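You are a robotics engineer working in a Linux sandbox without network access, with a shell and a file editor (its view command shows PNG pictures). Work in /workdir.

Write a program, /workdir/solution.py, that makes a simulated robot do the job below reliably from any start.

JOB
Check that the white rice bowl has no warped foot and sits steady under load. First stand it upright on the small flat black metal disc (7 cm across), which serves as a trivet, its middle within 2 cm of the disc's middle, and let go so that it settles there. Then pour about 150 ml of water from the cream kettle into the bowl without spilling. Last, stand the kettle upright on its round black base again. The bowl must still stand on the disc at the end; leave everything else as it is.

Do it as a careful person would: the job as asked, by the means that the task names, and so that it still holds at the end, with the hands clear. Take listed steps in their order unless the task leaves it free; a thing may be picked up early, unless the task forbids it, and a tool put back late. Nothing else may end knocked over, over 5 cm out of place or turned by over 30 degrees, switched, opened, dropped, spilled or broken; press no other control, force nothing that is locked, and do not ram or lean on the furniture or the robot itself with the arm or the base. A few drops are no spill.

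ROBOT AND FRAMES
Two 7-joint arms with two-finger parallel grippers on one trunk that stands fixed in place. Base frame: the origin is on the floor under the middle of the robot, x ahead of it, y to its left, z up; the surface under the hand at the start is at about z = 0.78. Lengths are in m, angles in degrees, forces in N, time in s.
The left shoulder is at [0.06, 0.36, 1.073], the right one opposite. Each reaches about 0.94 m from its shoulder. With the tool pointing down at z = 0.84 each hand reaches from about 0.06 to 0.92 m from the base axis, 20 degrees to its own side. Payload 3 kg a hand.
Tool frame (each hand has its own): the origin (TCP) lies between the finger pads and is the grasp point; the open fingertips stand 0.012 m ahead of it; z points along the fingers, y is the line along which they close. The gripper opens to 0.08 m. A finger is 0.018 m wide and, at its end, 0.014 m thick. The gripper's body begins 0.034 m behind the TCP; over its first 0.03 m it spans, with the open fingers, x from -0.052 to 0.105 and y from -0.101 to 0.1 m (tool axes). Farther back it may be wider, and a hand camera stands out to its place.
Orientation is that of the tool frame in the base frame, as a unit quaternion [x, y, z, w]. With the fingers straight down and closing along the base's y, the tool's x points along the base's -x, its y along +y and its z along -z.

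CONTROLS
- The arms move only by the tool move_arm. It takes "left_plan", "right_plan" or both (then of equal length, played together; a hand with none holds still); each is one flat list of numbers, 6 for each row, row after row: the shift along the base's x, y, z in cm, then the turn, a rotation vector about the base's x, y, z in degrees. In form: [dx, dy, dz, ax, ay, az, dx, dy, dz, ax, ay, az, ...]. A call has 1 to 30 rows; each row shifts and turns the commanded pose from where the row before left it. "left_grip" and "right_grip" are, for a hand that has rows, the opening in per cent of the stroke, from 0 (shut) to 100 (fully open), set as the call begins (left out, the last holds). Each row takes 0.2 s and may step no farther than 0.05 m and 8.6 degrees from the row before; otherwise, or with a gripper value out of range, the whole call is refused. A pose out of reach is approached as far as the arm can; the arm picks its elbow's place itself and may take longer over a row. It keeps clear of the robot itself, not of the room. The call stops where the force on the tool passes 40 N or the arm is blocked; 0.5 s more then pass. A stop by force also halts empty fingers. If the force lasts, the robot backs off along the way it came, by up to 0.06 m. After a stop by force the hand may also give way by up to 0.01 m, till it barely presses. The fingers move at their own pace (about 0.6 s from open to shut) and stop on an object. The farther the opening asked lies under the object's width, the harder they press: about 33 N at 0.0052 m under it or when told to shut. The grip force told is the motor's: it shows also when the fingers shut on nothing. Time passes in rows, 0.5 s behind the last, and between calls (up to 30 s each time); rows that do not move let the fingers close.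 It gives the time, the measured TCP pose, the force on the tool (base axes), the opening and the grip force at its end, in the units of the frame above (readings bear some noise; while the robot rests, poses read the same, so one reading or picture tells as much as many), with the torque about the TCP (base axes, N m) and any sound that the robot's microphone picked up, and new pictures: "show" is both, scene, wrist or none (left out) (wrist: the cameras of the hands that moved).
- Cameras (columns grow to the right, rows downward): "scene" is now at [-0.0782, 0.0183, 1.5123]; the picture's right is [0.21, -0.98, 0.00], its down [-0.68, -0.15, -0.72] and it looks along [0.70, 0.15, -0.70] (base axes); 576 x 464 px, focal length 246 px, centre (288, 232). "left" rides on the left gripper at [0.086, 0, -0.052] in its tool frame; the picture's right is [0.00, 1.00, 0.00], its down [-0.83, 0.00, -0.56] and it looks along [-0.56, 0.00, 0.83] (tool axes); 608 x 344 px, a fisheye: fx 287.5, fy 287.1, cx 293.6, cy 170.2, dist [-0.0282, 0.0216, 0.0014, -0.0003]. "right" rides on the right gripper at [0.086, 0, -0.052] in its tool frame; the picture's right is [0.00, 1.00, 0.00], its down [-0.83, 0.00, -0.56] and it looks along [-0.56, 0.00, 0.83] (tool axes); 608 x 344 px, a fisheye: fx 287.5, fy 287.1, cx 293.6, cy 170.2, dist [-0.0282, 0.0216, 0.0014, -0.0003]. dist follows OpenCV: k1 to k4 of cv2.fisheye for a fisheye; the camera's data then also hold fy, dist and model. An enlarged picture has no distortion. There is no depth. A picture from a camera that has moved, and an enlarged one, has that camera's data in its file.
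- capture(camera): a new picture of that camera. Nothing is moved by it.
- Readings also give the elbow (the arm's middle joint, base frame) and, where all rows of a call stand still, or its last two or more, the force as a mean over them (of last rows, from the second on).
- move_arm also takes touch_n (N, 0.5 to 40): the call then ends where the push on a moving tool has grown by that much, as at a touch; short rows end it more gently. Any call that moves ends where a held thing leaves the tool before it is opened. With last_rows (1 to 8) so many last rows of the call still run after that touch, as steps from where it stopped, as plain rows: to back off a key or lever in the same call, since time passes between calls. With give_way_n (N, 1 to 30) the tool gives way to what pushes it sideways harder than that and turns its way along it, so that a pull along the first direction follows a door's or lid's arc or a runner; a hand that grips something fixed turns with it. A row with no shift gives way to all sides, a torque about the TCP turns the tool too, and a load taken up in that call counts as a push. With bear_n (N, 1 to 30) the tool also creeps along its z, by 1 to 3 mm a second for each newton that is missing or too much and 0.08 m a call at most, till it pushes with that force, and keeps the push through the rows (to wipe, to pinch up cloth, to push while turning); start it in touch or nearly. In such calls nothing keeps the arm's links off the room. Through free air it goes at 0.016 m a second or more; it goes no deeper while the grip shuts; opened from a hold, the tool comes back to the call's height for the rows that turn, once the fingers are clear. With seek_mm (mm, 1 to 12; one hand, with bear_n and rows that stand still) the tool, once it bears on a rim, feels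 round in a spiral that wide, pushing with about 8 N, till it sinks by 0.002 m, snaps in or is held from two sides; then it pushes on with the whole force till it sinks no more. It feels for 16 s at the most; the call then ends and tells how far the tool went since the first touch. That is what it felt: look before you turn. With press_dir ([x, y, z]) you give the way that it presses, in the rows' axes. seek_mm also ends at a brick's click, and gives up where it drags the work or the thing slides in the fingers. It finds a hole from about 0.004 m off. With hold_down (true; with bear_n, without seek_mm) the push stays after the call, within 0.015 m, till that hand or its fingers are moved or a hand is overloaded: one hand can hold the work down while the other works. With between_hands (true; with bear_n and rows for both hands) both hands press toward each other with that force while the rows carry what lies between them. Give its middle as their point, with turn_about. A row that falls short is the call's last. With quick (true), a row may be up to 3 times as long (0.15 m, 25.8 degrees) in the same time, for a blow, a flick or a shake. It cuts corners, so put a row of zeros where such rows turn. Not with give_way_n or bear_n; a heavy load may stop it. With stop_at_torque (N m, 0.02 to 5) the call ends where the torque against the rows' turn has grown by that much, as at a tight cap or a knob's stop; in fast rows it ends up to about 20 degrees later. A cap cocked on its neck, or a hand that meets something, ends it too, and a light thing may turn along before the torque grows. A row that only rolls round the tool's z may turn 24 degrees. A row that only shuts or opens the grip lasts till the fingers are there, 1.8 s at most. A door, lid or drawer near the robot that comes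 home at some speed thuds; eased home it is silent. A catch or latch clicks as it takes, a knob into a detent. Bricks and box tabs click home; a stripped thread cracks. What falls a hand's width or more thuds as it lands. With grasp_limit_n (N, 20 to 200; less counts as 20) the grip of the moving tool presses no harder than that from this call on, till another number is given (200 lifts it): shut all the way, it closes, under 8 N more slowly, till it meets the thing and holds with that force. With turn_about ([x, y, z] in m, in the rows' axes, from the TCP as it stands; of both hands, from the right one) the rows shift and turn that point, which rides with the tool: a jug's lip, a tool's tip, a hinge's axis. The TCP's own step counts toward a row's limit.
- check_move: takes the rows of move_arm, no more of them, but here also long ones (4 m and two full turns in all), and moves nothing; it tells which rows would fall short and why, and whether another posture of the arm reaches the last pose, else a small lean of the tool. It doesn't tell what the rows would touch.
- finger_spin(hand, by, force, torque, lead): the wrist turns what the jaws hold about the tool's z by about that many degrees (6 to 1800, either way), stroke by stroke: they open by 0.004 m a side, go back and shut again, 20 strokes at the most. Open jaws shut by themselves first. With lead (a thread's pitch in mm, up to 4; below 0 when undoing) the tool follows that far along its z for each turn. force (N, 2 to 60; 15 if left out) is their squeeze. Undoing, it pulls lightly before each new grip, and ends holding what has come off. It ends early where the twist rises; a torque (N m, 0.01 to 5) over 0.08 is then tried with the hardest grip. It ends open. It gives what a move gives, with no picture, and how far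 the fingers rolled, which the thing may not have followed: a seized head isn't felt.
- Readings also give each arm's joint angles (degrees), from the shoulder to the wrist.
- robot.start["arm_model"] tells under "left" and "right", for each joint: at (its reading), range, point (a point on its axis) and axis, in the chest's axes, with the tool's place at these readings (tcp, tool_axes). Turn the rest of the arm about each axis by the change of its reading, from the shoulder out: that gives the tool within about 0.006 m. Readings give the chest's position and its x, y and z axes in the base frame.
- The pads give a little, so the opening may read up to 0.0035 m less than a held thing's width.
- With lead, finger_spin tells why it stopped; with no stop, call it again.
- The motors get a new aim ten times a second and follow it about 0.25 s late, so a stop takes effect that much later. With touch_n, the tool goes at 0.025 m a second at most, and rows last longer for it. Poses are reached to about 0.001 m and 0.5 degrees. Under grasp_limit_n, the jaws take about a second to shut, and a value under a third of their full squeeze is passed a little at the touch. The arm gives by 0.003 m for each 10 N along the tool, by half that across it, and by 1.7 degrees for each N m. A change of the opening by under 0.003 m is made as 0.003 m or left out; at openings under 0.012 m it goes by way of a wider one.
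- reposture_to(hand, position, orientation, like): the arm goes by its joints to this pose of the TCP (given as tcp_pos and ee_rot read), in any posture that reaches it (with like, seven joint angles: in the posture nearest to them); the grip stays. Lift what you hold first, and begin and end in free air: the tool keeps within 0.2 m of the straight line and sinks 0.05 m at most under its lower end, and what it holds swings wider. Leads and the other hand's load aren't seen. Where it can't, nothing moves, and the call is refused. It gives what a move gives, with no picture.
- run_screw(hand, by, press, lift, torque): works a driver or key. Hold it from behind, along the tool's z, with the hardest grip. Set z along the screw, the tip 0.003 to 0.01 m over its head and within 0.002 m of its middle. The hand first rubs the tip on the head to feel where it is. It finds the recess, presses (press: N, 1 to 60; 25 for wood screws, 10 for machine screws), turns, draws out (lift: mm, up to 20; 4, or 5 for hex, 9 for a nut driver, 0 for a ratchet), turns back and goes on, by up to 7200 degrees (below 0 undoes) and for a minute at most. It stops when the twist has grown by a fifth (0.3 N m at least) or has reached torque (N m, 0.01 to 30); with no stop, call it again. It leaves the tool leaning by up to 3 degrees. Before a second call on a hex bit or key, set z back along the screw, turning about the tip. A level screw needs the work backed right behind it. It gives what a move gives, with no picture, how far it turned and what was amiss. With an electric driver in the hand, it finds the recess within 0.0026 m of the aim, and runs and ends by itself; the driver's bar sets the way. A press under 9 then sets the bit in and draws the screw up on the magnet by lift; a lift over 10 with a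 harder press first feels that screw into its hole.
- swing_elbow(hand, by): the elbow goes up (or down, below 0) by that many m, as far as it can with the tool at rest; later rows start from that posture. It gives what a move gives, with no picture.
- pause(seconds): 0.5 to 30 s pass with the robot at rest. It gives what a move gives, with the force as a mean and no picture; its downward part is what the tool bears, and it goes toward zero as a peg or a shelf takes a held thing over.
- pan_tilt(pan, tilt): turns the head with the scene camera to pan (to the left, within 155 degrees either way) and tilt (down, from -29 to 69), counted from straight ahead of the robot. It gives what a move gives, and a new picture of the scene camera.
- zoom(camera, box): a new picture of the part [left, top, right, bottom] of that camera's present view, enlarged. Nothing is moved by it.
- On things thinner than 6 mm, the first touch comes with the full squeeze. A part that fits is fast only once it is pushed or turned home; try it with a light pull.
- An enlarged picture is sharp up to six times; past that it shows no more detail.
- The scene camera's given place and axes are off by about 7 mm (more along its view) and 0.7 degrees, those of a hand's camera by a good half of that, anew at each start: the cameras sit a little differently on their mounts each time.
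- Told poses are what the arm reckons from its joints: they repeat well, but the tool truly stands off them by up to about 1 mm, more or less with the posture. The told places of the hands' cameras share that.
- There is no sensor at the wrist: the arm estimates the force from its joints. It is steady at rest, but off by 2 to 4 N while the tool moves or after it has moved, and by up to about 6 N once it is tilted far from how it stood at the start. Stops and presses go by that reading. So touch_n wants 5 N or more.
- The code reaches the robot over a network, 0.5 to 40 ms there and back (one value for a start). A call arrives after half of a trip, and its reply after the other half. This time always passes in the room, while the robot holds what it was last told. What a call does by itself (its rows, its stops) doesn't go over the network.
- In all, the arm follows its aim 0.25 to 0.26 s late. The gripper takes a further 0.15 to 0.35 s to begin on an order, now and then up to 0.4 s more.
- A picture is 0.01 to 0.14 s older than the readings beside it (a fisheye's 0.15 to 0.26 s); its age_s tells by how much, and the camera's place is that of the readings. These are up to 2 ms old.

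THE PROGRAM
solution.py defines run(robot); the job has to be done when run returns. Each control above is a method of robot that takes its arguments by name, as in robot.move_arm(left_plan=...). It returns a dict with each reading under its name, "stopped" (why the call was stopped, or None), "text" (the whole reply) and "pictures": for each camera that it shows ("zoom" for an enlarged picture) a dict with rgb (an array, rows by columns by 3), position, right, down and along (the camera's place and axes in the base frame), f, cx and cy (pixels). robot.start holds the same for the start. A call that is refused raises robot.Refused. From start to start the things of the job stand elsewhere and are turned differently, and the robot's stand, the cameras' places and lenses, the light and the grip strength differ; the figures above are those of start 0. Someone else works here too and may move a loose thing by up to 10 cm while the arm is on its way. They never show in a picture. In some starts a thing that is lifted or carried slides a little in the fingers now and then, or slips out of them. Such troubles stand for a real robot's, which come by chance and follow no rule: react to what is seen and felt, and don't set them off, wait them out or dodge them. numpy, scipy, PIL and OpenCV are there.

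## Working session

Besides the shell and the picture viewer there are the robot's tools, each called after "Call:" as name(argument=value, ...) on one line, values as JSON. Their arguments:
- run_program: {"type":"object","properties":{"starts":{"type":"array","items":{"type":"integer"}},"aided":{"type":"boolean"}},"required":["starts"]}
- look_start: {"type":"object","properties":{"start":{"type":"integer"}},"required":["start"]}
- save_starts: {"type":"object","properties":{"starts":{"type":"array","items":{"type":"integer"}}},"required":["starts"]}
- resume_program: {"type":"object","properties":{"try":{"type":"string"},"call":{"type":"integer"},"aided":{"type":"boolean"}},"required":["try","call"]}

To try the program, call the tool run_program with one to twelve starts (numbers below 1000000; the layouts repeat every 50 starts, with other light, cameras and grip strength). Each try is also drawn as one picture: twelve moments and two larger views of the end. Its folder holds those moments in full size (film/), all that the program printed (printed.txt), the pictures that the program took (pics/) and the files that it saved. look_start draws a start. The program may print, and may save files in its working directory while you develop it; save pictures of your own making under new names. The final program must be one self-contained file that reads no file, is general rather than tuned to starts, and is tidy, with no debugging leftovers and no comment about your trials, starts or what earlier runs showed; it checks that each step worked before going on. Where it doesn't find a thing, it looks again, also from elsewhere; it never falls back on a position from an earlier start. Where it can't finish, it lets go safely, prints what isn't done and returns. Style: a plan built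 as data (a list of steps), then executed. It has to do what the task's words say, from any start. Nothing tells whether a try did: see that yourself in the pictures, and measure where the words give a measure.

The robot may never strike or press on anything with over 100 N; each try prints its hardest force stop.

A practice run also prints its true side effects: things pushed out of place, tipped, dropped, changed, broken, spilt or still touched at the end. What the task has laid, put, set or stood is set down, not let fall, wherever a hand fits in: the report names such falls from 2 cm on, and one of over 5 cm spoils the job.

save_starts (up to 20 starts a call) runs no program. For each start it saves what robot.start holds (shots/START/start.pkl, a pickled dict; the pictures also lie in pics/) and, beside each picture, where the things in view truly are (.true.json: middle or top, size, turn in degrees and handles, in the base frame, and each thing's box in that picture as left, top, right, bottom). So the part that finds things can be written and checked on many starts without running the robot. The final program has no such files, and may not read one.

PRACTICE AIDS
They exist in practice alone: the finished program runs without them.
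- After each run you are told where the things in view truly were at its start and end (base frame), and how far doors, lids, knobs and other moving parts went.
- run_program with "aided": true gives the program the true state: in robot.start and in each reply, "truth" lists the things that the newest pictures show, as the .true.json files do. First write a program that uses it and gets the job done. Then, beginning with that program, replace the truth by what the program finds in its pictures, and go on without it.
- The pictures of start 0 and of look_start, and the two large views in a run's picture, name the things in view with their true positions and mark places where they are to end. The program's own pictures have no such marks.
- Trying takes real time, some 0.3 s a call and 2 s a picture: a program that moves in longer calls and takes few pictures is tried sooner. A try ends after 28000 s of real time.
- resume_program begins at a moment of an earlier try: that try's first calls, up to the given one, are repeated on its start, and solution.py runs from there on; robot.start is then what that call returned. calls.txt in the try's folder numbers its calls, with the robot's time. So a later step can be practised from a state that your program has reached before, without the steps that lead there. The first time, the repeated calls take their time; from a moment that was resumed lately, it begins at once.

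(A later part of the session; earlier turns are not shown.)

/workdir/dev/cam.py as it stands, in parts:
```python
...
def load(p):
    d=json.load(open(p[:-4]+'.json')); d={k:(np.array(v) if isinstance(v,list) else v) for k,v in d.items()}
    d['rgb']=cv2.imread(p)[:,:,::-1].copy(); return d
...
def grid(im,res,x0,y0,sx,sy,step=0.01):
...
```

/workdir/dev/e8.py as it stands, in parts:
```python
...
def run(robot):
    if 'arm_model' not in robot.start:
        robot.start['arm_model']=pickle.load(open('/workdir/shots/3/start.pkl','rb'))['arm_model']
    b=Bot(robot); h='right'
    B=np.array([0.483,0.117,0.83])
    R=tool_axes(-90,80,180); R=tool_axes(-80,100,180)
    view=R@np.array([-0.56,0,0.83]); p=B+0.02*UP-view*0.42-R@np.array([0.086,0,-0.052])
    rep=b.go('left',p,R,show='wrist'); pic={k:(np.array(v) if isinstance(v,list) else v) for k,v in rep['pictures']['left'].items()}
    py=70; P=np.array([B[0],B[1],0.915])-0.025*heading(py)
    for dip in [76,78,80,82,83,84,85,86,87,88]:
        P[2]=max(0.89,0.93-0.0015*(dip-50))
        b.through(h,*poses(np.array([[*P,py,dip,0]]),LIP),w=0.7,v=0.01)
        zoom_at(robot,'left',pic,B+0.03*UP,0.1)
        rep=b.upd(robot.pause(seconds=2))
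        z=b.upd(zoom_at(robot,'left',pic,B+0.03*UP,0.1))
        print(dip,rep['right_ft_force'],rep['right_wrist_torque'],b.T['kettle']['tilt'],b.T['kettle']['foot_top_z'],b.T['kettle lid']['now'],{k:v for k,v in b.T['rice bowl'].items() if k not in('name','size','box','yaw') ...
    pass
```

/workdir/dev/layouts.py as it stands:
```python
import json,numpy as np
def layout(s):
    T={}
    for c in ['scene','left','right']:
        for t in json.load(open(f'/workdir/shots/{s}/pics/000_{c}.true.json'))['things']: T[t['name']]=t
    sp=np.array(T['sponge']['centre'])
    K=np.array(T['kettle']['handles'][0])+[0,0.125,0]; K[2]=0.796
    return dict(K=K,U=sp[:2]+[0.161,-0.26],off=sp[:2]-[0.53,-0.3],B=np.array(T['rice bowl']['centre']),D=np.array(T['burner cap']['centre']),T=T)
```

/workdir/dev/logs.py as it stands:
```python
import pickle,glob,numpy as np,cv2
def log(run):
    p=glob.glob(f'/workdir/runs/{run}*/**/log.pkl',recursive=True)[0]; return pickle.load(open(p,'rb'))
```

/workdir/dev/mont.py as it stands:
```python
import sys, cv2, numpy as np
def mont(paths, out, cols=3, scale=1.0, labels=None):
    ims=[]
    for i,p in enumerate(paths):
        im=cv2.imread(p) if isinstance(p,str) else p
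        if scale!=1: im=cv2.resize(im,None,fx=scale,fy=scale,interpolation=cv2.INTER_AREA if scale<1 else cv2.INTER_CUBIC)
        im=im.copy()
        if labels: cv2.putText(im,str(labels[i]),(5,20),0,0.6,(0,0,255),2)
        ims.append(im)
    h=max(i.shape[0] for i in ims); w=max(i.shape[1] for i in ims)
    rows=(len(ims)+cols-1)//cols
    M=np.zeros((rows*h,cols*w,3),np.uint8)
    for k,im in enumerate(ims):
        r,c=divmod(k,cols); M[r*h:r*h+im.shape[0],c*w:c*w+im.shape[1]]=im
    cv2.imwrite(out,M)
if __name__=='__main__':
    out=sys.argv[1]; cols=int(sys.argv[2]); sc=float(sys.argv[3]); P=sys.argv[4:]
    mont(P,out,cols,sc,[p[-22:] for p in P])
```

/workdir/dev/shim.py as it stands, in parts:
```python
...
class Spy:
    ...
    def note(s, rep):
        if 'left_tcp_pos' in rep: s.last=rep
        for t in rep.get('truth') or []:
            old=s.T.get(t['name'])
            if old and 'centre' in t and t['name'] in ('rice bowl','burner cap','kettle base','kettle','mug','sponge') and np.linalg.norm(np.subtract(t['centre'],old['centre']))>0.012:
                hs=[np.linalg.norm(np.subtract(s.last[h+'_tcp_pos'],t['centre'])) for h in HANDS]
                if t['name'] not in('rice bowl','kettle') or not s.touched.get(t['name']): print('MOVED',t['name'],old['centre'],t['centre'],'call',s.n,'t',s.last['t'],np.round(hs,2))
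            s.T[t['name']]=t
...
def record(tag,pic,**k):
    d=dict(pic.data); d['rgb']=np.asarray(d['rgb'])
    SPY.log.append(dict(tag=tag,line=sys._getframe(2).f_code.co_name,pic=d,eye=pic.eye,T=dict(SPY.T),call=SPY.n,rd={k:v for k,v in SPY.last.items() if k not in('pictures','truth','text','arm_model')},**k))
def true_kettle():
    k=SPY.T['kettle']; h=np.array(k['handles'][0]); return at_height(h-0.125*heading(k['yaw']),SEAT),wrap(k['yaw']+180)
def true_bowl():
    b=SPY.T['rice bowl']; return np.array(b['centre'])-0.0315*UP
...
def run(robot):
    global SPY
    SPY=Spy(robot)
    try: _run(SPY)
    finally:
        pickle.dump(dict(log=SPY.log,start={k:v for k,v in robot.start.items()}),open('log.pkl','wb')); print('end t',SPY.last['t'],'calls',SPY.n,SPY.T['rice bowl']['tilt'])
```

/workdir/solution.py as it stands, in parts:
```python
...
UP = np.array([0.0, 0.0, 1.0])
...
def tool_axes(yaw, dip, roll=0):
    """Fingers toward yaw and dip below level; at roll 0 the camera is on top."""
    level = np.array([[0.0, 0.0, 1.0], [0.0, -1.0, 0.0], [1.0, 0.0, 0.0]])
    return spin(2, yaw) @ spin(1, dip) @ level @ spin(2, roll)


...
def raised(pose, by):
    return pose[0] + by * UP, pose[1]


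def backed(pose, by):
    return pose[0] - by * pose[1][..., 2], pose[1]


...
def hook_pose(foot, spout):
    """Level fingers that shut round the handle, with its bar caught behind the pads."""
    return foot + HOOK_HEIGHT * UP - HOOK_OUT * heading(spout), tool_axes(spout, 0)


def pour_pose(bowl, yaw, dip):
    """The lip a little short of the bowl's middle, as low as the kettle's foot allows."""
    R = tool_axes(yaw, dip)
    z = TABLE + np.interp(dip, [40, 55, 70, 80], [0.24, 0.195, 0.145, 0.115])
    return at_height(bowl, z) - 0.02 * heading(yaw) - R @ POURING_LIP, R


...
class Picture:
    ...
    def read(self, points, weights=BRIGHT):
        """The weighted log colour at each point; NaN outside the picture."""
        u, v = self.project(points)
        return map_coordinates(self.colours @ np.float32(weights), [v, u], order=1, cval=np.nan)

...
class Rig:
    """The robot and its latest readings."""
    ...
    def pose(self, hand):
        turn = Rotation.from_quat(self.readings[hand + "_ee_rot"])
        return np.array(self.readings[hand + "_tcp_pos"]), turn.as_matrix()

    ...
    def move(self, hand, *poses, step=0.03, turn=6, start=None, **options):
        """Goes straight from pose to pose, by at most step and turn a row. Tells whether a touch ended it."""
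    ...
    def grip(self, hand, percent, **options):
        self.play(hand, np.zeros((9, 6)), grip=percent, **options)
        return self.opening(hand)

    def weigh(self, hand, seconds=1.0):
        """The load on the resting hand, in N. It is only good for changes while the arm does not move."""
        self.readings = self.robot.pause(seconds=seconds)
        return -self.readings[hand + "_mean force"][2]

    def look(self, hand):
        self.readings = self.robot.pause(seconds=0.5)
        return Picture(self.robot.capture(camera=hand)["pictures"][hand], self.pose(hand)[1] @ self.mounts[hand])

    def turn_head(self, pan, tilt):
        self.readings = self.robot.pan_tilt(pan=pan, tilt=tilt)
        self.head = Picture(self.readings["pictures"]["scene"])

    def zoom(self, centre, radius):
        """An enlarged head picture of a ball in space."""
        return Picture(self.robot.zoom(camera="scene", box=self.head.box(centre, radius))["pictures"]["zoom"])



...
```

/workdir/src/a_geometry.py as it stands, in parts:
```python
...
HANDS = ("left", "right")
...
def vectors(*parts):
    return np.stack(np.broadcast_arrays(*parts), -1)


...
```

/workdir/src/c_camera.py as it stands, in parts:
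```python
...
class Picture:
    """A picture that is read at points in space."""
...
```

View /tmp/m.png

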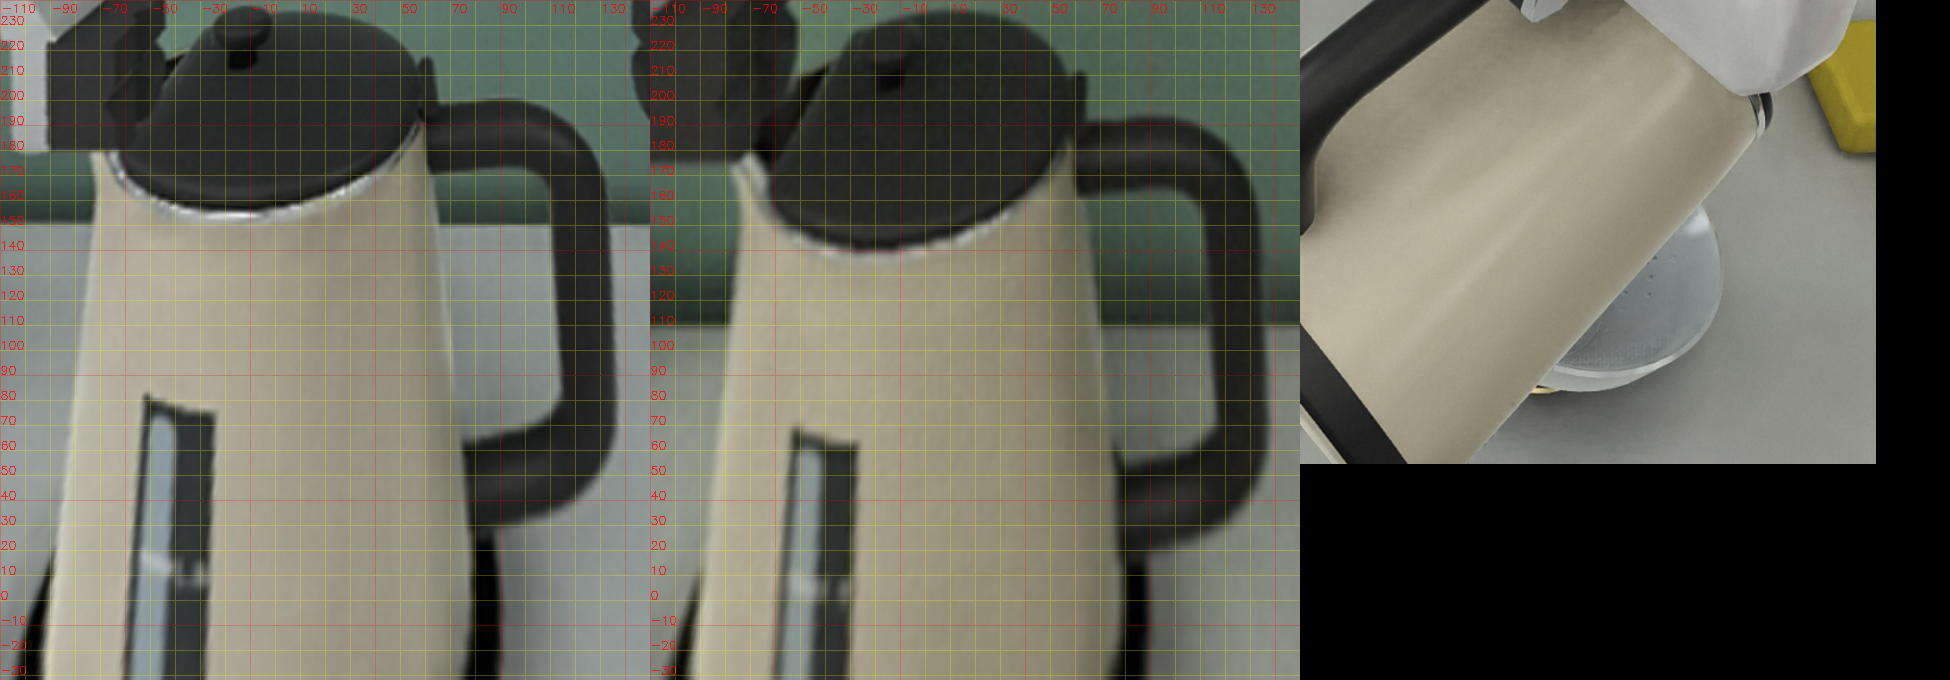

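```bash
cd /workdir && for r in 006_start0 006_start3 007_start0 007_start3 008_start25; do echo == $r; grep -n "g=\[\|g=K\|turn=" runs/$r/solution.py | tail -4 | cut -c1-200; grep -E "^(at|shut|lift|pause|tilt|pour|dip)" runs/$r/printed.txt | cut -c1-230 | head -12; done
```

```text
== 006_start0
81:        a=np.radians(30); z=np.array([np.cos(a),np.sin(a),0]); R=frame(z,[0,-1,0]); g=K+[0,-0.090,0.173]; q=[-46,62,65,104,153,34,57]
83:        a=np.radians(80); z=np.array([np.cos(a),np.sin(a),0]); R=frame(z,[0,0,1]); g=K+[0,-0.122,0.12]+z*0.021; q=[-2,61,-7,68,91,97,50]
at p [0.728, -0.2144, 1.1072] F [0.7, -3.4, 5.5] M [-0.09, 0.53, 0.22] open 0.0591 gf 0.0 | kettle [0.79, -0.129, 0.894] yaw -90.0 tilt 0 foot 0.796 [0.79, -0.223, 0.909]
shut p [0.728, -0.2142, 1.1071] F [0.6, -3.2, 5.4] M [-0.08, 0.55, 0.21] open 0.0 gf 24.8 | kettle [0.79, -0.129, 0.894] yaw -90.0 tilt 0 foot 0.796 [0.79, -0.223, 0.909]
lift p [0.7277, -0.2142, 1.1223] F [-0.4, -3.2, 3.6] M [-0.02, 0.45, 0.16] open 0.0 gf 24.5 | kettle [0.79, -0.129, 0.894] yaw -90.0 tilt 0 foot 0.796 [0.79, -0.223, 0.909]
lift p [0.7275, -0.2141, 1.1374] F [-0.9, -3.3, 3.8] M [-0.04, 0.39, 0.1] open 0.0 gf 24.4 | kettle [0.79, -0.129, 0.894] yaw -90.0 tilt 0 foot 0.796 [0.79, -0.223, 0.909]
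lift p [0.7273, -0.2143, 1.1525] F [-1.3, -3.5, 4.0] M [-0.09, 0.58, 0.25] open 0.0 gf 24.7 | kettle [0.79, -0.129, 0.894] yaw -90.0 tilt 0 foot 0.796 [0.79, -0.223, 0.909]
lift p [0.7276, -0.2141, 1.1669] F [-2.1, -3.2, 4.5] M [-0.16, 0.4, 0.15] open 0.0 gf 24.7 | kettle [0.79, -0.129, 0.894] yaw -90.0 tilt 0 foot 0.796 [0.79, -0.223, 0.909]
pause p [0.7277, -0.214, 1.1668] F [-2.1, -3.2, 4.5] M [-0.15, 0.39, 0.13] open 0.0 gf 24.8 | kettle [0.79, -0.129, 0.894] yaw -90.0 tilt 0 foot 0.796 [0.79, -0.223, 0.909]
== 006_start3
81:        a=np.radians(30); z=np.array([np.cos(a),np.sin(a),0]); R=frame(z,[0,-1,0]); g=K+[0,-0.090,0.173]; q=[-46,62,65,104,153,34,57]
83:        a=np.radians(80); z=np.array([np.cos(a),np.sin(a),0]); R=frame(z,[0,0,1]); g=K+[0,-0.122,0.12]+z*0.021; q=[-2,61,-7,68,91,97,50]
at p [0.7149, -0.1913, 1.1062] F [0.0, 0.7, -1.7] M [-0.21, -0.09, -0.04] open 0.048 gf 0.2 | kettle [0.79, -0.097, 0.894] yaw -90.0 tilt 0 foot 0.796 [0.79, -0.191, 0.909]
shut p [0.7147, -0.1919, 1.1071] F [-0.7, 0.7, -1.4] M [-0.1, -0.23, -0.07] open 0.0 gf 33.9 | kettle [0.79, -0.097, 0.894] yaw -90.0 tilt 0 foot 0.796 [0.79, -0.191, 0.909]
lift p [0.7147, -0.1927, 1.1198] F [0.3, 0.5, -1.9] M [0.11, -0.04, -0.2] open 0.0 gf 33.5 | kettle [0.79, -0.097, 0.894] yaw -90.0 tilt 0 foot 0.796 [0.79, -0.191, 0.909]
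lift p [0.7146, -0.1925, 1.135] F [-0.2, 1.3, -2.6] M [-0.04, -0.05, -0.29] open 0.0 gf 32.7 | kettle [0.79, -0.097, 0.894] yaw -90.0 tilt 0 foot 0.796 [0.79, -0.191, 0.909]
lift p [0.7145, -0.1924, 1.1497] F [0.1, 0.8, -2.4] M [0.04, -0.11, -0.23] open 0.0 gf 33.3 | kettle [0.79, -0.097, 0.894] yaw -90.0 tilt 0 foot 0.796 [0.79, -0.191, 0.909]
lift p [0.7145, -0.1919, 1.1647] F [-0.3, 0.2, -0.9] M [-0.08, -0.1, -0.19] open 0.0 gf 34.1 | kettle [0.79, -0.097, 0.894] yaw -90.0 tilt 0 foot 0.796 [0.79, -0.191, 0.909]
pause p [0.7145, -0.1919, 1.1645] F [-0.3, 0.3, -0.9] M [-0.09, -0.1, -0.19] open 0.0 gf 33.3 | kettle [0.79, -0.097, 0.894] yaw -90.0 tilt 0 foot 0.796 [0.79, -0.191, 0.909]
== 007_start0
107:    a=np.radians(20); z=np.array([np.sin(a),0,-np.cos(a)]); R=frame(z,[0,-1,0]); g=K+[0,-0.090,0.173]
115:        turn=60; R=frame([np.cos(.52),np.sin(.52),0],[0,-1,0]); g=[0,-0.090,0.173]; q=[71,42,-43,108,-93,55,58]
117:        turn=110; R=frame([0,1,0],[0,0,1]); g=[0,-0.122+0.021,0.12]; q=[50,47,-10,100,-115,70,-25]
119:    Rz=Rot.from_euler('z',-turn,degrees=True); R=Rz*R; g=K+Rz.apply(g); z=R.apply([0,0,1])
at p [0.7123, -0.143, 0.9691] F [-3.6, -1.4, 1.8] M [0.0, 0.51, 0.38] open 0.0477 gf 0.0 | kettle [0.762, -0.112, 0.894] yaw -150.0 tilt 0 foot 0.796 [0.681, -0.158, 0.909]
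shut p [0.7123, -0.1428, 0.975] F [-5.4, -2.3, 16.6] M [0.01, 0.32, 0.37] open 0.0255 gf 33.1 | kettle [0.762, -0.112, 0.894] yaw -151.0 tilt 0 foot 0.796 [0.68, -0.158, 0.909]
lift p [0.7123, -0.1427, 0.9813] F [-2.1, -2.1, -7.9] M [-0.36, 0.76, 0.32] open 0.0255 gf 33.5 | kettle [0.759, -0.113, 0.898] yaw -151.0 tilt 2 foot 0.796 [0.678, -0.159, 0.917]
lift p [0.7124, -0.1432, 0.999] F [-1.7, -2.4, -9.4] M [-0.32, 0.93, 0.28] open 0.0255 gf 32.4 | kettle [0.759, -0.114, 0.915] yaw -151.0 tilt 2 foot 0.813 [0.678, -0.159, 0.934]
lift p [0.7126, -0.1432, 1.0143] F [-2.6, -1.5, -9.7] M [-0.43, 1.17, 0.32] open 0.0255 gf 32.8 | kettle [0.759, -0.114, 0.93] yaw -151.0 tilt 2 foot 0.828 [0.678, -0.16, 0.95]
lift p [0.7124, -0.1428, 1.0293] F [-2.4, -1.8, -9.9] M [-0.5, 1.17, 0.29] open 0.0255 gf 33.3 | kettle [0.759, -0.114, 0.945] yaw -151.0 tilt 2 foot 0.843 [0.678, -0.159, 0.965]
pause p [0.7125, -0.1428, 1.0292] F [-2.4, -2.0, -9.9] M [-0.54, 1.2, 0.28] open 0.0255 gf 33.3 | kettle [0.759, -0.113, 0.945] yaw -151.0 tilt 2 foot 0.842 [0.678, -0.159, 0.965]
== 007_start3
107:    a=np.radians(20); z=np.array([np.sin(a),0,-np.cos(a)]); R=frame(z,[0,-1,0]); g=K+[0,-0.090,0.173]
115:        turn=60; R=frame([np.cos(.52),np.sin(.52),0],[0,-1,0]); g=[0,-0.090,0.173]; q=[71,42,-43,108,-93,55,58]
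117:        turn=110; R=frame([0,1,0],[0,0,1]); g=[0,-0.122+0.021,0.12]; q=[50,47,-10,100,-115,70,-25]
119:    Rz=Rot.from_euler('z',-turn,degrees=True); R=Rz*R; g=K+Rz.apply(g); z=R.apply([0,0,1])
at p [0.6953, -0.0317, 0.9164] F [-0.3, -1.0, -4.0] M [-0.36, -0.24, -0.05] open 0.0479 gf 0.0 | kettle [0.762, -0.054, 0.894] yaw 160.0 tilt 0 foot 0.796 [0.674, -0.021, 0.909]
shut p [0.695, -0.0316, 0.9161] F [1.0, -2.0, -3.7] M [-0.28, -0.12, -0.05] open 0.0 gf 0.1 | kettle [0.765, -0.056, 0.894] yaw 160.0 tilt 0 foot 0.796 [0.677, -0.025, 0.909]
lift p [0.6949, -0.0308, 0.9312] F [1.2, -2.2, -3.4] M [-0.26, -0.25, 0.0] open 0.0 gf 0.1 | kettle [0.764, -0.056, 0.894] yaw 160.0 tilt 0 foot 0.796 [0.675, -0.025, 0.909]
lift p [0.6955, -0.0319, 0.944] F [4.3, -2.7, -7.3] M [-0.29, -0.39, -0.03] open 0.0 gf 0.0 | kettle [0.762, -0.056, 0.894] yaw 161.0 tilt 0 foot 0.796 [0.674, -0.025, 0.909]
lift p [0.6952, -0.0311, 0.9587] F [1.6, -2.5, -16.8] M [0.15, 0.63, 0.1] open 0.0002 gf 1.7 | kettle [0.757, -0.053, 0.901] yaw 160.0 tilt 2 foot 0.799 [0.67, -0.022, 0.92]
lift p [0.6951, -0.0309, 0.9744] F [1.6, -2.4, -15.5] M [0.22, 0.69, 0.07] open 0.0002 gf 1.4 | kettle [0.757, -0.053, 0.917] yaw 160.0 tilt 2 foot 0.815 [0.67, -0.022, 0.936]
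pause p [0.6951, -0.0309, 0.9741] F [1.5, -2.4, -15.5] M [0.24, 0.69, 0.06] open 0.0002 gf 0.8 | kettle [0.757, -0.053, 0.916] yaw 160.0 tilt 2 foot 0.814 [0.67, -0.022, 0.935]
== 008_start25
183:    yaw=az+180; R=tool_axes(yaw,0,0); g=K+0.145*UP+0.102*heading(az)
at t 42.7 [0.691, -0.2728, 0.9419] dip 0.0 F [-1.3, 2.8, 3.8] M [-0.14, 0.74, -0.48] op 0.0557 0.0 | k [0.759, -0.291, 0.894] 166.0 tilt 0 [0.669, -0.268, 0.909] 
shut t 47.8 [0.691, -0.2729, 0.942] dip 0.0 F [-1.6, 3.2, 3.8] M [-0.14, 0.69, -0.46] op 0.0 34.1 | k [0.76, -0.291, 0.894] 166.0 tilt 0 [0.67, -0.268, 0.909] 
lifted t 50.9 [0.6909, -0.2737, 0.9902] dip 0.3 F [-0.4, 3.1, -9.1] M [0.22, 1.53, -0.64] op 0.0 34.4 | k [0.759, -0.291, 0.938] 166.0 tilt 1 [0.669, -0.268, 0.956] 
```

```bash
cd /workdir && sed -n 76,92p runs/018_start54/calls.txt && python - <<'E'
s=open('/workdir/dev/shim.py').read()
s=s.replace("""            old=s.T.get(t['name'])
""","""            if 'centre' not in t: continue
            if t['name']=='mug': s.T['mug%d'%round(t['centre'][1]*10)]=t; continue
            old=s.T.get(t['name'])
""")
s=s.replace("    SPY=Spy(robot)\n","""    if 'arm_model' not in robot.start:
        st=pickle.load(open(RESUMED,'rb'))['start']
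        robot.start['arm_model']=st['arm_model']; robot.start['pictures']=st['pictures']
        rep=robot.pause(seconds=0.5)
        for k,v in rep.items():
            if k!='pictures': robot.start[k]=v
        for k in('chest axes','chest position'): robot.start.setdefault(k,st[k])
        robot.start['truth']=st['truth']+(robot.start.get('truth') or [])
    SPY=Spy(robot)
""")
s=s.replace("SPY.T['rice bowl']['tilt'])","SPY.T['rice bowl'].get('tilt'))")
open('/workdir/dev/shim.py','w').write(s)
E
cat > build.sh <<'E'
#!/bin/bash
# usage: build.sh [extra dev files]
cd /workdir
python - "$@" <<'P'
import glob,sys
parts=[open(f).read().strip('\n') for f in sorted(glob.glob('src/*.py'))+sys.argv[1:]]
open('solution.py','w').write('\n\n\n'.join(parts)+'\n')
P
python -c "import solution" && wc -l solution.py
E
chmod +x build.sh
cat > dev/x1.py <<'E'
RESUMED='/workdir/runs/018_start54/log.pkl'
HOOK_HEIGHT=0.105
POURING_LIP=np.array([0.098,0,0.182])
def state(rig,h,tag):
    record('inhand',rig.look(h)); k=SPY.T['kettle']; p,R=rig.pose(h); x=rig.readings
    print(tag,'t',x['t'],'dip %.1f'%np.degrees(np.arctan2(-R[2,2],R[2,0])),'tilt',k['tilt'],k['foot_top_z'],'bar',((np.array(k['handles'][0])-p)@R*1000).round(),'op',x[h+'_opening'],x[h+'_gripper_force'],'F',x[h+'_ft_force'],'My %.2f'%(np.array(x[h+'_wrist_torque'])@R[:,1]),flush=True)
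def _run(robot):
    rig=Rig(robot); h='right'; rig.turn_head(5,45)
    K,sp=true_kettle(); B=true_bowl()
    hook=hook_pose(K,sp)
    rig.move(h,backed(hook,0.075)); rig.move(h,hook,step=0.01,touch_n=7)
    rig.grip(h,0,grasp_limit_n=20,give_way_n=6); rig.grip(h,0,grasp_limit_n=200); state(rig,h,'shut')
    p=rig.pose(h)[0]
    for d in(-4,-7,-10):
        rig.move(h,(p,tool_axes(sp,d)),turn=1.5); state(rig,h,'pitch')
    up=rig.pose(h)
    rig.move(h,raised(up,0.025),step=0.005); state(rig,h,'lift')
    rig.move(h,raised(hook,0.06),backed(raised(hook,0.1),0.04),(np.array([0.45,-0.07,1.19]),tool_axes(-44,30)),step=0.02,turn=3); state(rig,h,'wait')
    rig.move(h,*[pour_pose(B,-50,d) for d in(40,55)],step=0.02,turn=3); state(rig,h,'over')
    for d in(62,68,72,75,77,79,81):
        rig.move(h,pour_pose(B,-50,d),step=0.01,turn=1.5); a=rig.weigh(h,0.5); a=rig.weigh(h,0.5); b=rig.weigh(h,2); state(rig,h,'flow %d'%((a-b)*102))
        if a-b>0.12: break
    record('z',rig.zoom(B+0.1*UP,0.2))
    rig.move(h,*[pour_pose(B,-50,d) for d in(55,40)],(np.array([0.45,-0.07,1.19]),tool_axes(-44,30)),step=0.02,turn=3); state(rig,h,'wait')
    record('z',rig.zoom(B+0.04*UP,0.1))
    rig.move(h,backed(raised(hook,0.1),0.04),raised(up,0.025),step=0.02,turn=3); state(rig,h,'back')
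E
./build.sh dev/shim.py dev/x1.py
```

```text
76 157.2 s move_arm
77 159.1 s move_arm
78 160.2 s pause
79 160.2 s capture
80 161.9 s move_arm
81 162.9 s pause
82 162.9 s capture
83 166.5 s move_arm
84 170.6 s move_arm
85 173.0 s move_arm
86 174.5 s pause
87 176.4 s move_arm
88 177.9 s pause
89 178.9 s pause
90 179.0 s capture
91 180.7 s move_arm
92 181.8 s move_arm
757 solution.py
```

Call:
resume_program(try="018_start54", call=82, aided=true)

```text
start 54: the program crashed; ended at 163 s after 0 calls; force stops 0; side effects: none; picture: runs/019_start54/film.png
truly, at the start (base frame, m): rice bowl middle [0.555, 0.112, 0.812], turned 132.0 degrees; burner cap middle [0.379, -0.144, 0.788], turned -19.0 degrees; kettle middle [0.79, -0.369, 0.894], turned -90.0 degrees; urn tap lever middle [0.535, -0.61, 0.953], turned to 0.0 degrees (shut 0.0, open 60.0); sponge middle [0.53, -0.35, 0.795]; kettle lid middle [0.791, -0.341, 0.995], turned to -0.0 degrees (shut 0.0, open 82.0); urn heat dial middle [0.582, -0.55, 0.831], turned to 180.0 degrees (shut 180.0, open 0.0); kettle switch middle [0.693, -0.393, 0.818], turned to -0.0 degrees (shut 0.0, open 14.0); urn middle [0.665, -0.61, 0.975], turned -90.0 degrees; kettle base middle [0.79, -0.338, 0.791], turned -90.0 degrees; tea towel middle [0.371, -0.653, 0.781], its own corners [[0.291, -0.5, 0.782], [0.289, -0.796, 0.781], [0.442, -0.803, 0.781], [0.444, -0.507, 0.782]], 100% lying open
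truly, at the end (base frame, m): rice bowl middle [0.378, -0.148, 0.828], turned 88.0 degrees; burner cap middle [0.379, -0.144, 0.788], turned -19.0 degrees; kettle middle [0.764, -0.319, 0.894], turned 142.0 degrees; kettle lid middle [0.786, -0.337, 0.995], turned to -0.0 degrees (shut 0.0, open 82.0); kettle switch middle [0.804, -0.228, 0.818], turned to 0.0 degrees (shut 0.0, open 14.0); sponge middle [0.53, -0.35, 0.795]; kettle base middle [0.79, -0.338, 0.791], turned -90.0 degrees; mug middle [0.851, -0.105, 0.828], turned -86.0 degrees; urn heat dial middle [0.582, -0.55, 0.831], turned to 180.0 degrees (shut 180.0, open 0.0); mug middle [0.846, 0.021, 0.828], turned -103.0 degrees; urn middle [0.665, -0.61, 0.975], turned -90.0 degrees; urn tap lever middle [0.535, -0.61, 0.953], turned to 0.0 degrees (shut 0.0, open 60.0); microwave power dial middle [0.59, 0.497, 0.974], turned to 180.0 degrees (shut 0.0, open 180.0); mug middle [0.713, 0.146, 0.828], turned -80.0 degrees; urn lid middle [0.691, -0.61, 1.187], turned -90.0 degrees
truly, parts that move: urn tap lever turns from 0 (shut) to 60 (open) degrees: 0 at the start, 0 to 0 on the way, 0 at the end; kettle lid turns from 0 (shut) to 82 (open) degrees: -0 at the start, -0 to 0.2 on the way, -0 at the end; urn heat dial turns from 180 (shut) to 0 (open) degrees: 180 at the start, 180 to 180 on the way, 180 at the end; kettle switch turns from 0 (shut) to 14 (open) degrees: -0 at the start, -0 to -0 on the way, 0 at the end; microwave power dial turns from 0 (shut) to 180 (open) degrees: 180 at the start, 180 to 180 on the way, 180 at the end; microwave timer dial turns from 0 (shut) to 300 (open) degrees: -0 at the start, -0 to -0 on the way, -0 at the end; tea table right drawer slides from 0 (shut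) to 320 (open) mm: 0 at the start, 0 to 0 on the way, 0 at the end
end t 162.9 calls 0 5
Traceback (most recent call last):
  File "solution.py", line 727, in run
    try: _run(SPY)
         ~~~~^^^^^
  File "solution.py", line 739, in _run
    rig=Rig(robot); h='right'; rig.turn_head(5,45)
  File "solution.py", line 328, in __init__
    self.mounts = {hand: mount_error(Picture(robot.start["pictures"][hand]), self.pose(hand)) for hand in HANDS}
                                             ~~~~~~~~~~~~~~~~~~~~~~~^^^^^^
KeyError: 'left'
```

```bash
cat /workdir/runs/019*/printed.txt
```

```text
end t 162.9 calls 0 5
Traceback (most recent call last):
  File "solution.py", line 727, in run
    try: _run(SPY)
         ~~~~^^^^^
  File "solution.py", line 739, in _run
    rig=Rig(robot); h='right'; rig.turn_head(5,45)
  File "solution.py", line 328, in __init__
    self.mounts = {hand: mount_error(Picture(robot.start["pictures"][hand]), self.pose(hand)) for hand in HANDS}
                                             ~~~~~~~~~~~~~~~~~~~~~~~^^^^^^
KeyError: 'left'
```

```bash
cd /workdir && sed -i "s/if 'arm_model' not in robot.start:/if len(robot.start.get('pictures') or {})<3:/" dev/shim.py && ./build.sh dev/shim.py dev/x1.py
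```

```text
757 solution.py
```

Call:
resume_program(try="018_start54", call=82, aided=true)

```text
start 54: the program ran to its end; ended at 262 s after 76 calls; force stops 0; side effects: kettle is still touched; picture: runs/020_start54/film.png
truly, at the start (base frame, m): rice bowl middle [0.555, 0.112, 0.812], turned 132.0 degrees; burner cap middle [0.379, -0.144, 0.788], turned -19.0 degrees; kettle middle [0.79, -0.369, 0.894], turned -90.0 degrees; urn tap lever middle [0.535, -0.61, 0.953], turned to 0.0 degrees (shut 0.0, open 60.0); sponge middle [0.53, -0.35, 0.795]; kettle lid middle [0.791, -0.341, 0.995], turned to -0.0 degrees (shut 0.0, open 82.0); urn heat dial middle [0.582, -0.55, 0.831], turned to 180.0 degrees (shut 180.0, open 0.0); kettle switch middle [0.693, -0.393, 0.818], turned to -0.0 degrees (shut 0.0, open 14.0); urn middle [0.665, -0.61, 0.975], turned -90.0 degrees; kettle base middle [0.79, -0.338, 0.791], turned -90.0 degrees; tea towel middle [0.371, -0.653, 0.781], its own corners [[0.291, -0.5, 0.782], [0.289, -0.796, 0.781], [0.442, -0.803, 0.781], [0.444, -0.507, 0.782]], 100% lying open
truly, at the end (base frame, m): rice bowl middle [0.378, -0.148, 0.828], turned 88.0 degrees; burner cap middle [0.379, -0.144, 0.788], turned -19.0 degrees; kettle middle [0.766, -0.319, 0.918], turned 143.0 degrees; kettle lid middle [0.79, -0.337, 1.018], turned to -0.0 degrees (shut 0.0, open 82.0); kettle switch middle [0.804, -0.228, 0.842], turned to 0.0 degrees (shut 0.0, open 14.0); kettle base middle [0.79, -0.338, 0.791], turned -90.0 degrees; sponge middle [0.53, -0.35, 0.795]; mug middle [0.851, -0.105, 0.828], turned -86.0 degrees; urn heat dial middle [0.582, -0.55, 0.831], turned to 180.0 degrees (shut 180.0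, open 0.0); urn middle [0.665, -0.61, 0.975], turned -90.0 degrees; mug middle [0.846, 0.021, 0.828], turned -103.0 degrees; urn tap lever middle [0.535, -0.61, 0.953], turned to 0.0 degrees (shut 0.0, open 60.0); microwave power dial middle [0.59, 0.497, 0.974], turned to 180.0 degrees (shut 0.0, open 180.0); urn lid middle [0.691, -0.61, 1.187], turned -90.0 degrees; mug middle [0.713, 0.146, 0.828], turned -80.0 degrees
truly, parts that move: urn tap lever turns from 0 (shut) to 60 (open) degrees: 0 at the start, 0 to 0 on the way, 0 at the end; kettle lid turns from 0 (shut) to 82 (open) degrees: -0 at the start, -0 to -0 on the way, -0 at the end; urn heat dial turns from 180 (shut) to 0 (open) degrees: 180 at the start, 180 to 180 on the way, 180 at the end; kettle switch turns from 0 (shut) to 14 (open) degrees: -0 at the start, -0 to -0 on the way, 0 at the end; microwave power dial turns from 0 (shut) to 180 (open) degrees: 180 at the start, 180 to 180 on the way, 180 at the end; tea table right drawer slides from 0 (shut) to 320 (open) mm: 0 at the start, 0 to 0 on the way, 0 at the end
MOVED rice bowl [0.555, 0.112, 0.812] [0.378, -0.148, 0.828] call <function Spy.__getattr__.<locals>.call at 0x7fe01fd0fd80> t 164.0 [0.81 0.3 ]
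MOVED kettle [0.79, -0.369, 0.894] [0.764, -0.319, 0.894] call <function Spy.__getattr__.<locals>.call at 0x7fe01fd0fd80> t 164.0 [1.02 0.15]
shut t 179.9 dip 0.3 tilt 0 [0.796, 0.992] bar [  7.  -0. -22.] op 0.0 1.9 F [2.2, 3.5, -0.5] My -0.48
pitch t 182.1 dip -4.3 tilt 0 [0.796, 0.992] bar [  8.   1. -20.] op 0.0 0.9 F [2.1, 5.0, 0.0] My -0.43
pitch t 184.1 dip -6.4 tilt 0 [0.796, 0.992] bar [  9.   0. -19.] op 0.0 0.9 F [2.8, 3.9, 2.6] My -0.71
pitch t 186.2 dip -9.2 tilt 0 [0.795, 0.993] bar [ 10.   0. -19.] op 0.0 2.4 F [0.1, 3.8, 4.3] My -1.28
lift t 189.0 dip -8.8 tilt 0 [0.816, 1.013] bar [ 10.   1. -19.] op 0.0 2.3 F [4.9, 3.1, -7.2] My -1.46
wait t 195.4 dip 29.2 tilt 38 [0.992, 1.284] bar [ 10.   0. -19.] op 0.0 2.1 F [2.3, 1.3, -12.7] My -1.04
over t 201.0 dip 54.0 tilt 63 [0.854, 1.141] bar [ 10.   0. -19.] op 0.0 1.9 F [1.7, 1.8, -13.9] My -0.19
flow -1 t 208.3 dip 61.9 tilt 66 [0.855, 1.135] bar [  9.  -0. -19.] op 0.0 2.3 F [0.9, 2.3, -13.3] My -0.12
flow -1 t 215.4 dip 68.3 tilt 67 [0.853, 1.131] bar [  7.  -0. -19.] op 0.0 1.5 F [1.6, 1.9, -13.1] My -0.17
flow -1 t 222.1 dip 71.7 tilt 68 [0.851, 1.127] bar [  7.  -0. -19.] op 0.0 2.5 F [1.7, 3.1, -12.5] My -0.04
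flow 0 t 228.8 dip 74.6 tilt 71 [0.851, 1.122] bar [  7.   0. -19.] op 0.0 2.0 F [0.6, 1.2, -12.8] My -0.01
flow -2 t 235.4 dip 77.3 tilt 74 [0.852, 1.118] bar [  7.  -0. -19.] op 0.0 1.5 F [0.4, 2.1, -12.5] My 0.12
flow 1 t 241.9 dip 79.0 tilt 75 [0.852, 1.114] bar [  7.  -1. -19.] op 0.0 1.8 F [1.5, 2.0, -12.1] My 0.11
flow 8 t 248.4 dip 80.9 tilt 76 [0.856, 1.115] bar [  7.   0. -19.] op 0.0 1.9 F [1.6, 1.7, -13.1] My 0.10
wait t 255.8 dip 31.1 tilt 40 [0.99, 1.284] bar [ 10.   0. -18.] op 0.0 2.5 F [2.2, 3.2, -13.2] My -0.77
back t 262.0 dip -8.0 tilt 1 [0.818, 1.018] bar [ 10.   0. -18.] op 0.0 2.2 F [2.6, 2.9, -14.0] My -1.44
end t 262.0 calls 75 5
```

```bash
cat /workdir/runs/020*/printed.txt
```

```text
MOVED rice bowl [0.555, 0.112, 0.812] [0.378, -0.148, 0.828] call <function Spy.__getattr__.<locals>.call at 0x7fe01fd0fd80> t 164.0 [0.81 0.3 ]
MOVED kettle [0.79, -0.369, 0.894] [0.764, -0.319, 0.894] call <function Spy.__getattr__.<locals>.call at 0x7fe01fd0fd80> t 164.0 [1.02 0.15]
shut t 179.9 dip 0.3 tilt 0 [0.796, 0.992] bar [  7.  -0. -22.] op 0.0 1.9 F [2.2, 3.5, -0.5] My -0.48
pitch t 182.1 dip -4.3 tilt 0 [0.796, 0.992] bar [  8.   1. -20.] op 0.0 0.9 F [2.1, 5.0, 0.0] My -0.43
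pitch t 184.1 dip -6.4 tilt 0 [0.796, 0.992] bar [  9.   0. -19.] op 0.0 0.9 F [2.8, 3.9, 2.6] My -0.71
pitch t 186.2 dip -9.2 tilt 0 [0.795, 0.993] bar [ 10.   0. -19.] op 0.0 2.4 F [0.1, 3.8, 4.3] My -1.28
lift t 189.0 dip -8.8 tilt 0 [0.816, 1.013] bar [ 10.   1. -19.] op 0.0 2.3 F [4.9, 3.1, -7.2] My -1.46
wait t 195.4 dip 29.2 tilt 38 [0.992, 1.284] bar [ 10.   0. -19.] op 0.0 2.1 F [2.3, 1.3, -12.7] My -1.04
over t 201.0 dip 54.0 tilt 63 [0.854, 1.141] bar [ 10.   0. -19.] op 0.0 1.9 F [1.7, 1.8, -13.9] My -0.19
flow -1 t 208.3 dip 61.9 tilt 66 [0.855, 1.135] bar [  9.  -0. -19.] op 0.0 2.3 F [0.9, 2.3, -13.3] My -0.12
flow -1 t 215.4 dip 68.3 tilt 67 [0.853, 1.131] bar [  7.  -0. -19.] op 0.0 1.5 F [1.6, 1.9, -13.1] My -0.17
flow -1 t 222.1 dip 71.7 tilt 68 [0.851, 1.127] bar [  7.  -0. -19.] op 0.0 2.5 F [1.7, 3.1, -12.5] My -0.04
flow 0 t 228.8 dip 74.6 tilt 71 [0.851, 1.122] bar [  7.   0. -19.] op 0.0 2.0 F [0.6, 1.2, -12.8] My -0.01
flow -2 t 235.4 dip 77.3 tilt 74 [0.852, 1.118] bar [  7.  -0. -19.] op 0.0 1.5 F [0.4, 2.1, -12.5] My 0.12
flow 1 t 241.9 dip 79.0 tilt 75 [0.852, 1.114] bar [  7.  -1. -19.] op 0.0 1.8 F [1.5, 2.0, -12.1] My 0.11
flow 8 t 248.4 dip 80.9 tilt 76 [0.856, 1.115] bar [  7.   0. -19.] op 0.0 1.9 F [1.6, 1.7, -13.1] My 0.10
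wait t 255.8 dip 31.1 tilt 40 [0.99, 1.284] bar [ 10.   0. -18.] op 0.0 2.5 F [2.2, 3.2, -13.2] My -0.77
back t 262.0 dip -8.0 tilt 1 [0.818, 1.018] bar [ 10.   0. -18.] op 0.0 2.2 F [2.6, 2.9, -14.0] My -1.44
end t 262.0 calls 75 5
```

```bash
cd /workdir && python - <<'E'
import sys; sys.path.insert(0,'/workdir/dev')
from logs import *
from mont import mont
L=log('020_')['log']
ims=[L[i] for i in (0,4,6,8,13,14,16,17)]
mont([e['pic']['rgb'][:,:,::-1] for e in ims],'/tmp/m.png',4,0.8,[e['T']['kettle']['tilt'] for e in ims])
E
```

```text
(no output)
```

View /tmp/m.png

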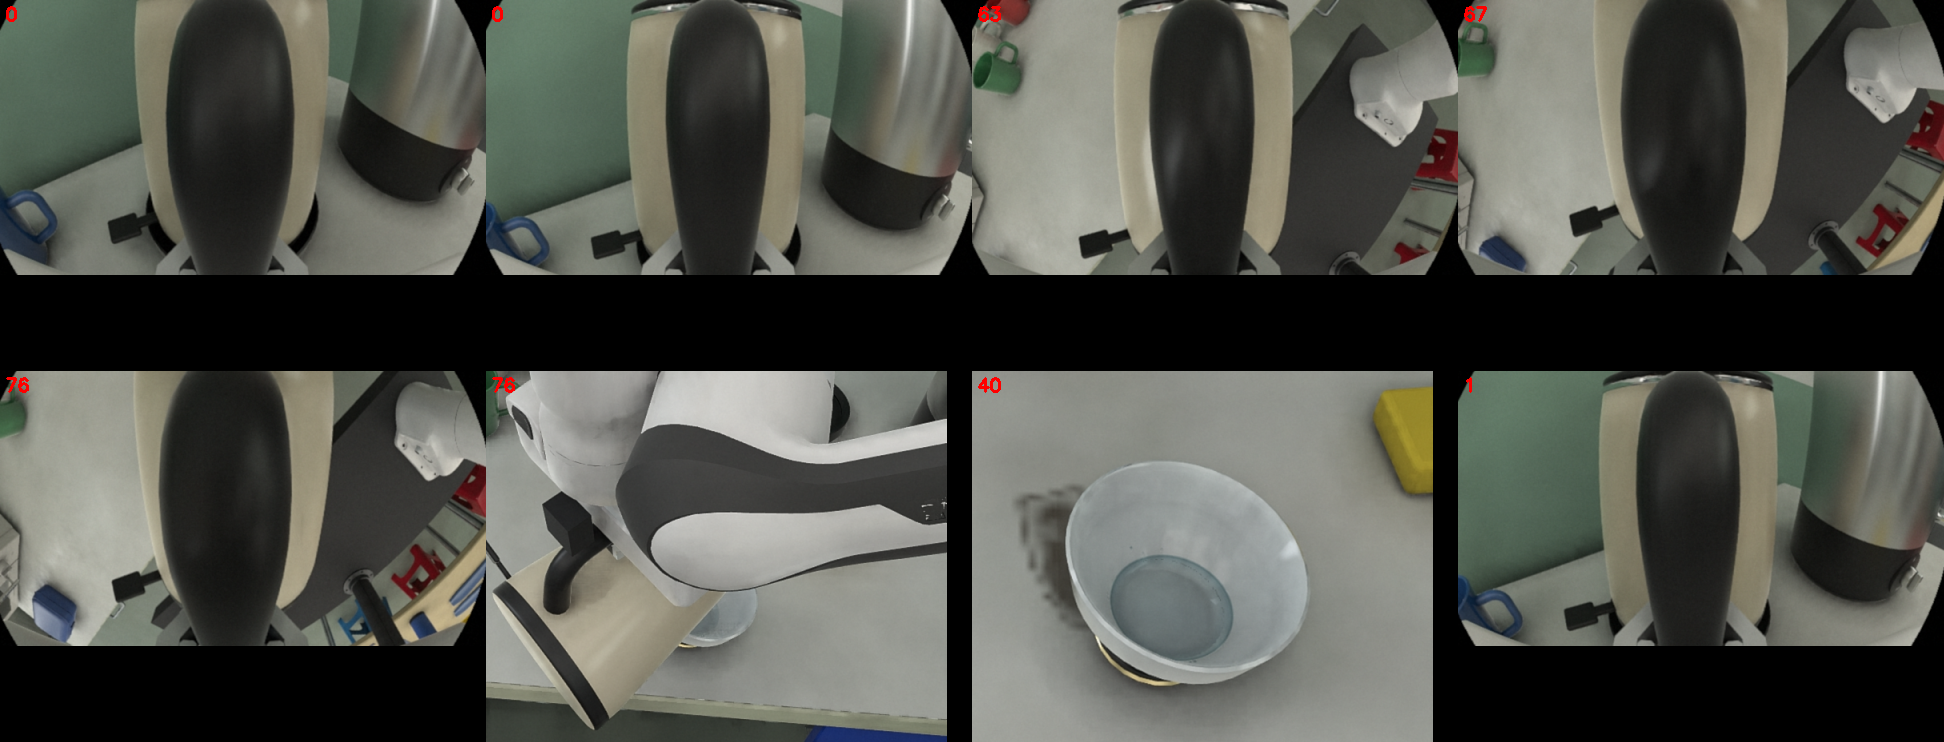

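```bash
cd /workdir && cat > dev/v0.py <<'E'
import sys,pickle,glob,time; sys.path.insert(0,'/workdir/dev')
exec('\n\n'.join(open(f).read() for f in sorted(glob.glob('/workdir/src/*.py'))))
from layouts import layout
from mont import mont
from logs import log
np.set_printoptions(precision=4,suppress=True,linewidth=200)
def start(s): return pickle.load(open(f'/workdir/shots/{s}/start.pkl','rb'))
def tool(st,h): return np.array(st[h+'_tcp_pos']),Rotation.from_quat(st[h+'_ee_rot']).as_matrix()
E
python - <<'E'
exec(open('/workdir/dev/v0.py').read())
from cam import grid
acc=[];cams=[]
res=0.0001
Y,Z=np.meshgrid(np.arange(0.03,0.075,res),np.arange(0.03,-0.03,-res))
for s in range(40):
    st=start(s)
    for h in HANDS:
        p,R=tool(st,h); pic=Picture(st['pictures'][h]); cams.append(np.r_[(pic.eye-p)@R,pic.axes[2]@R,pic.data['f'],st[h+'_opening']])
        if s<3: acc.append([pic.read(p+vectors(0.009,sg*Y,Z)@R.T) for sg in(1,-1)])
print(np.mean(cams,0),np.std(cams,0))
ims=[]
for a in acc[:3]:
  for b in a:
    im=np.clip((np.exp(np.nan_to_num(b,nan=3))-12)*1.3,0,255).astype(np.uint8); ims.append(grid(cv2.cvtColor(im,cv2.COLOR_GRAY2RGB),res,0.03,0.03,1,-1,0.005)[:,:,::-1])
mont(ims[:4],'/tmp/m.png',4)
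E
```

```text
[  0.0862  -0.0001  -0.0523  -0.5624   0.0001   0.8269 287.5      0.08  ] [0.0007 0.0006 0.0004 0.0008 0.001  0.0005 0.     0.0001]
```

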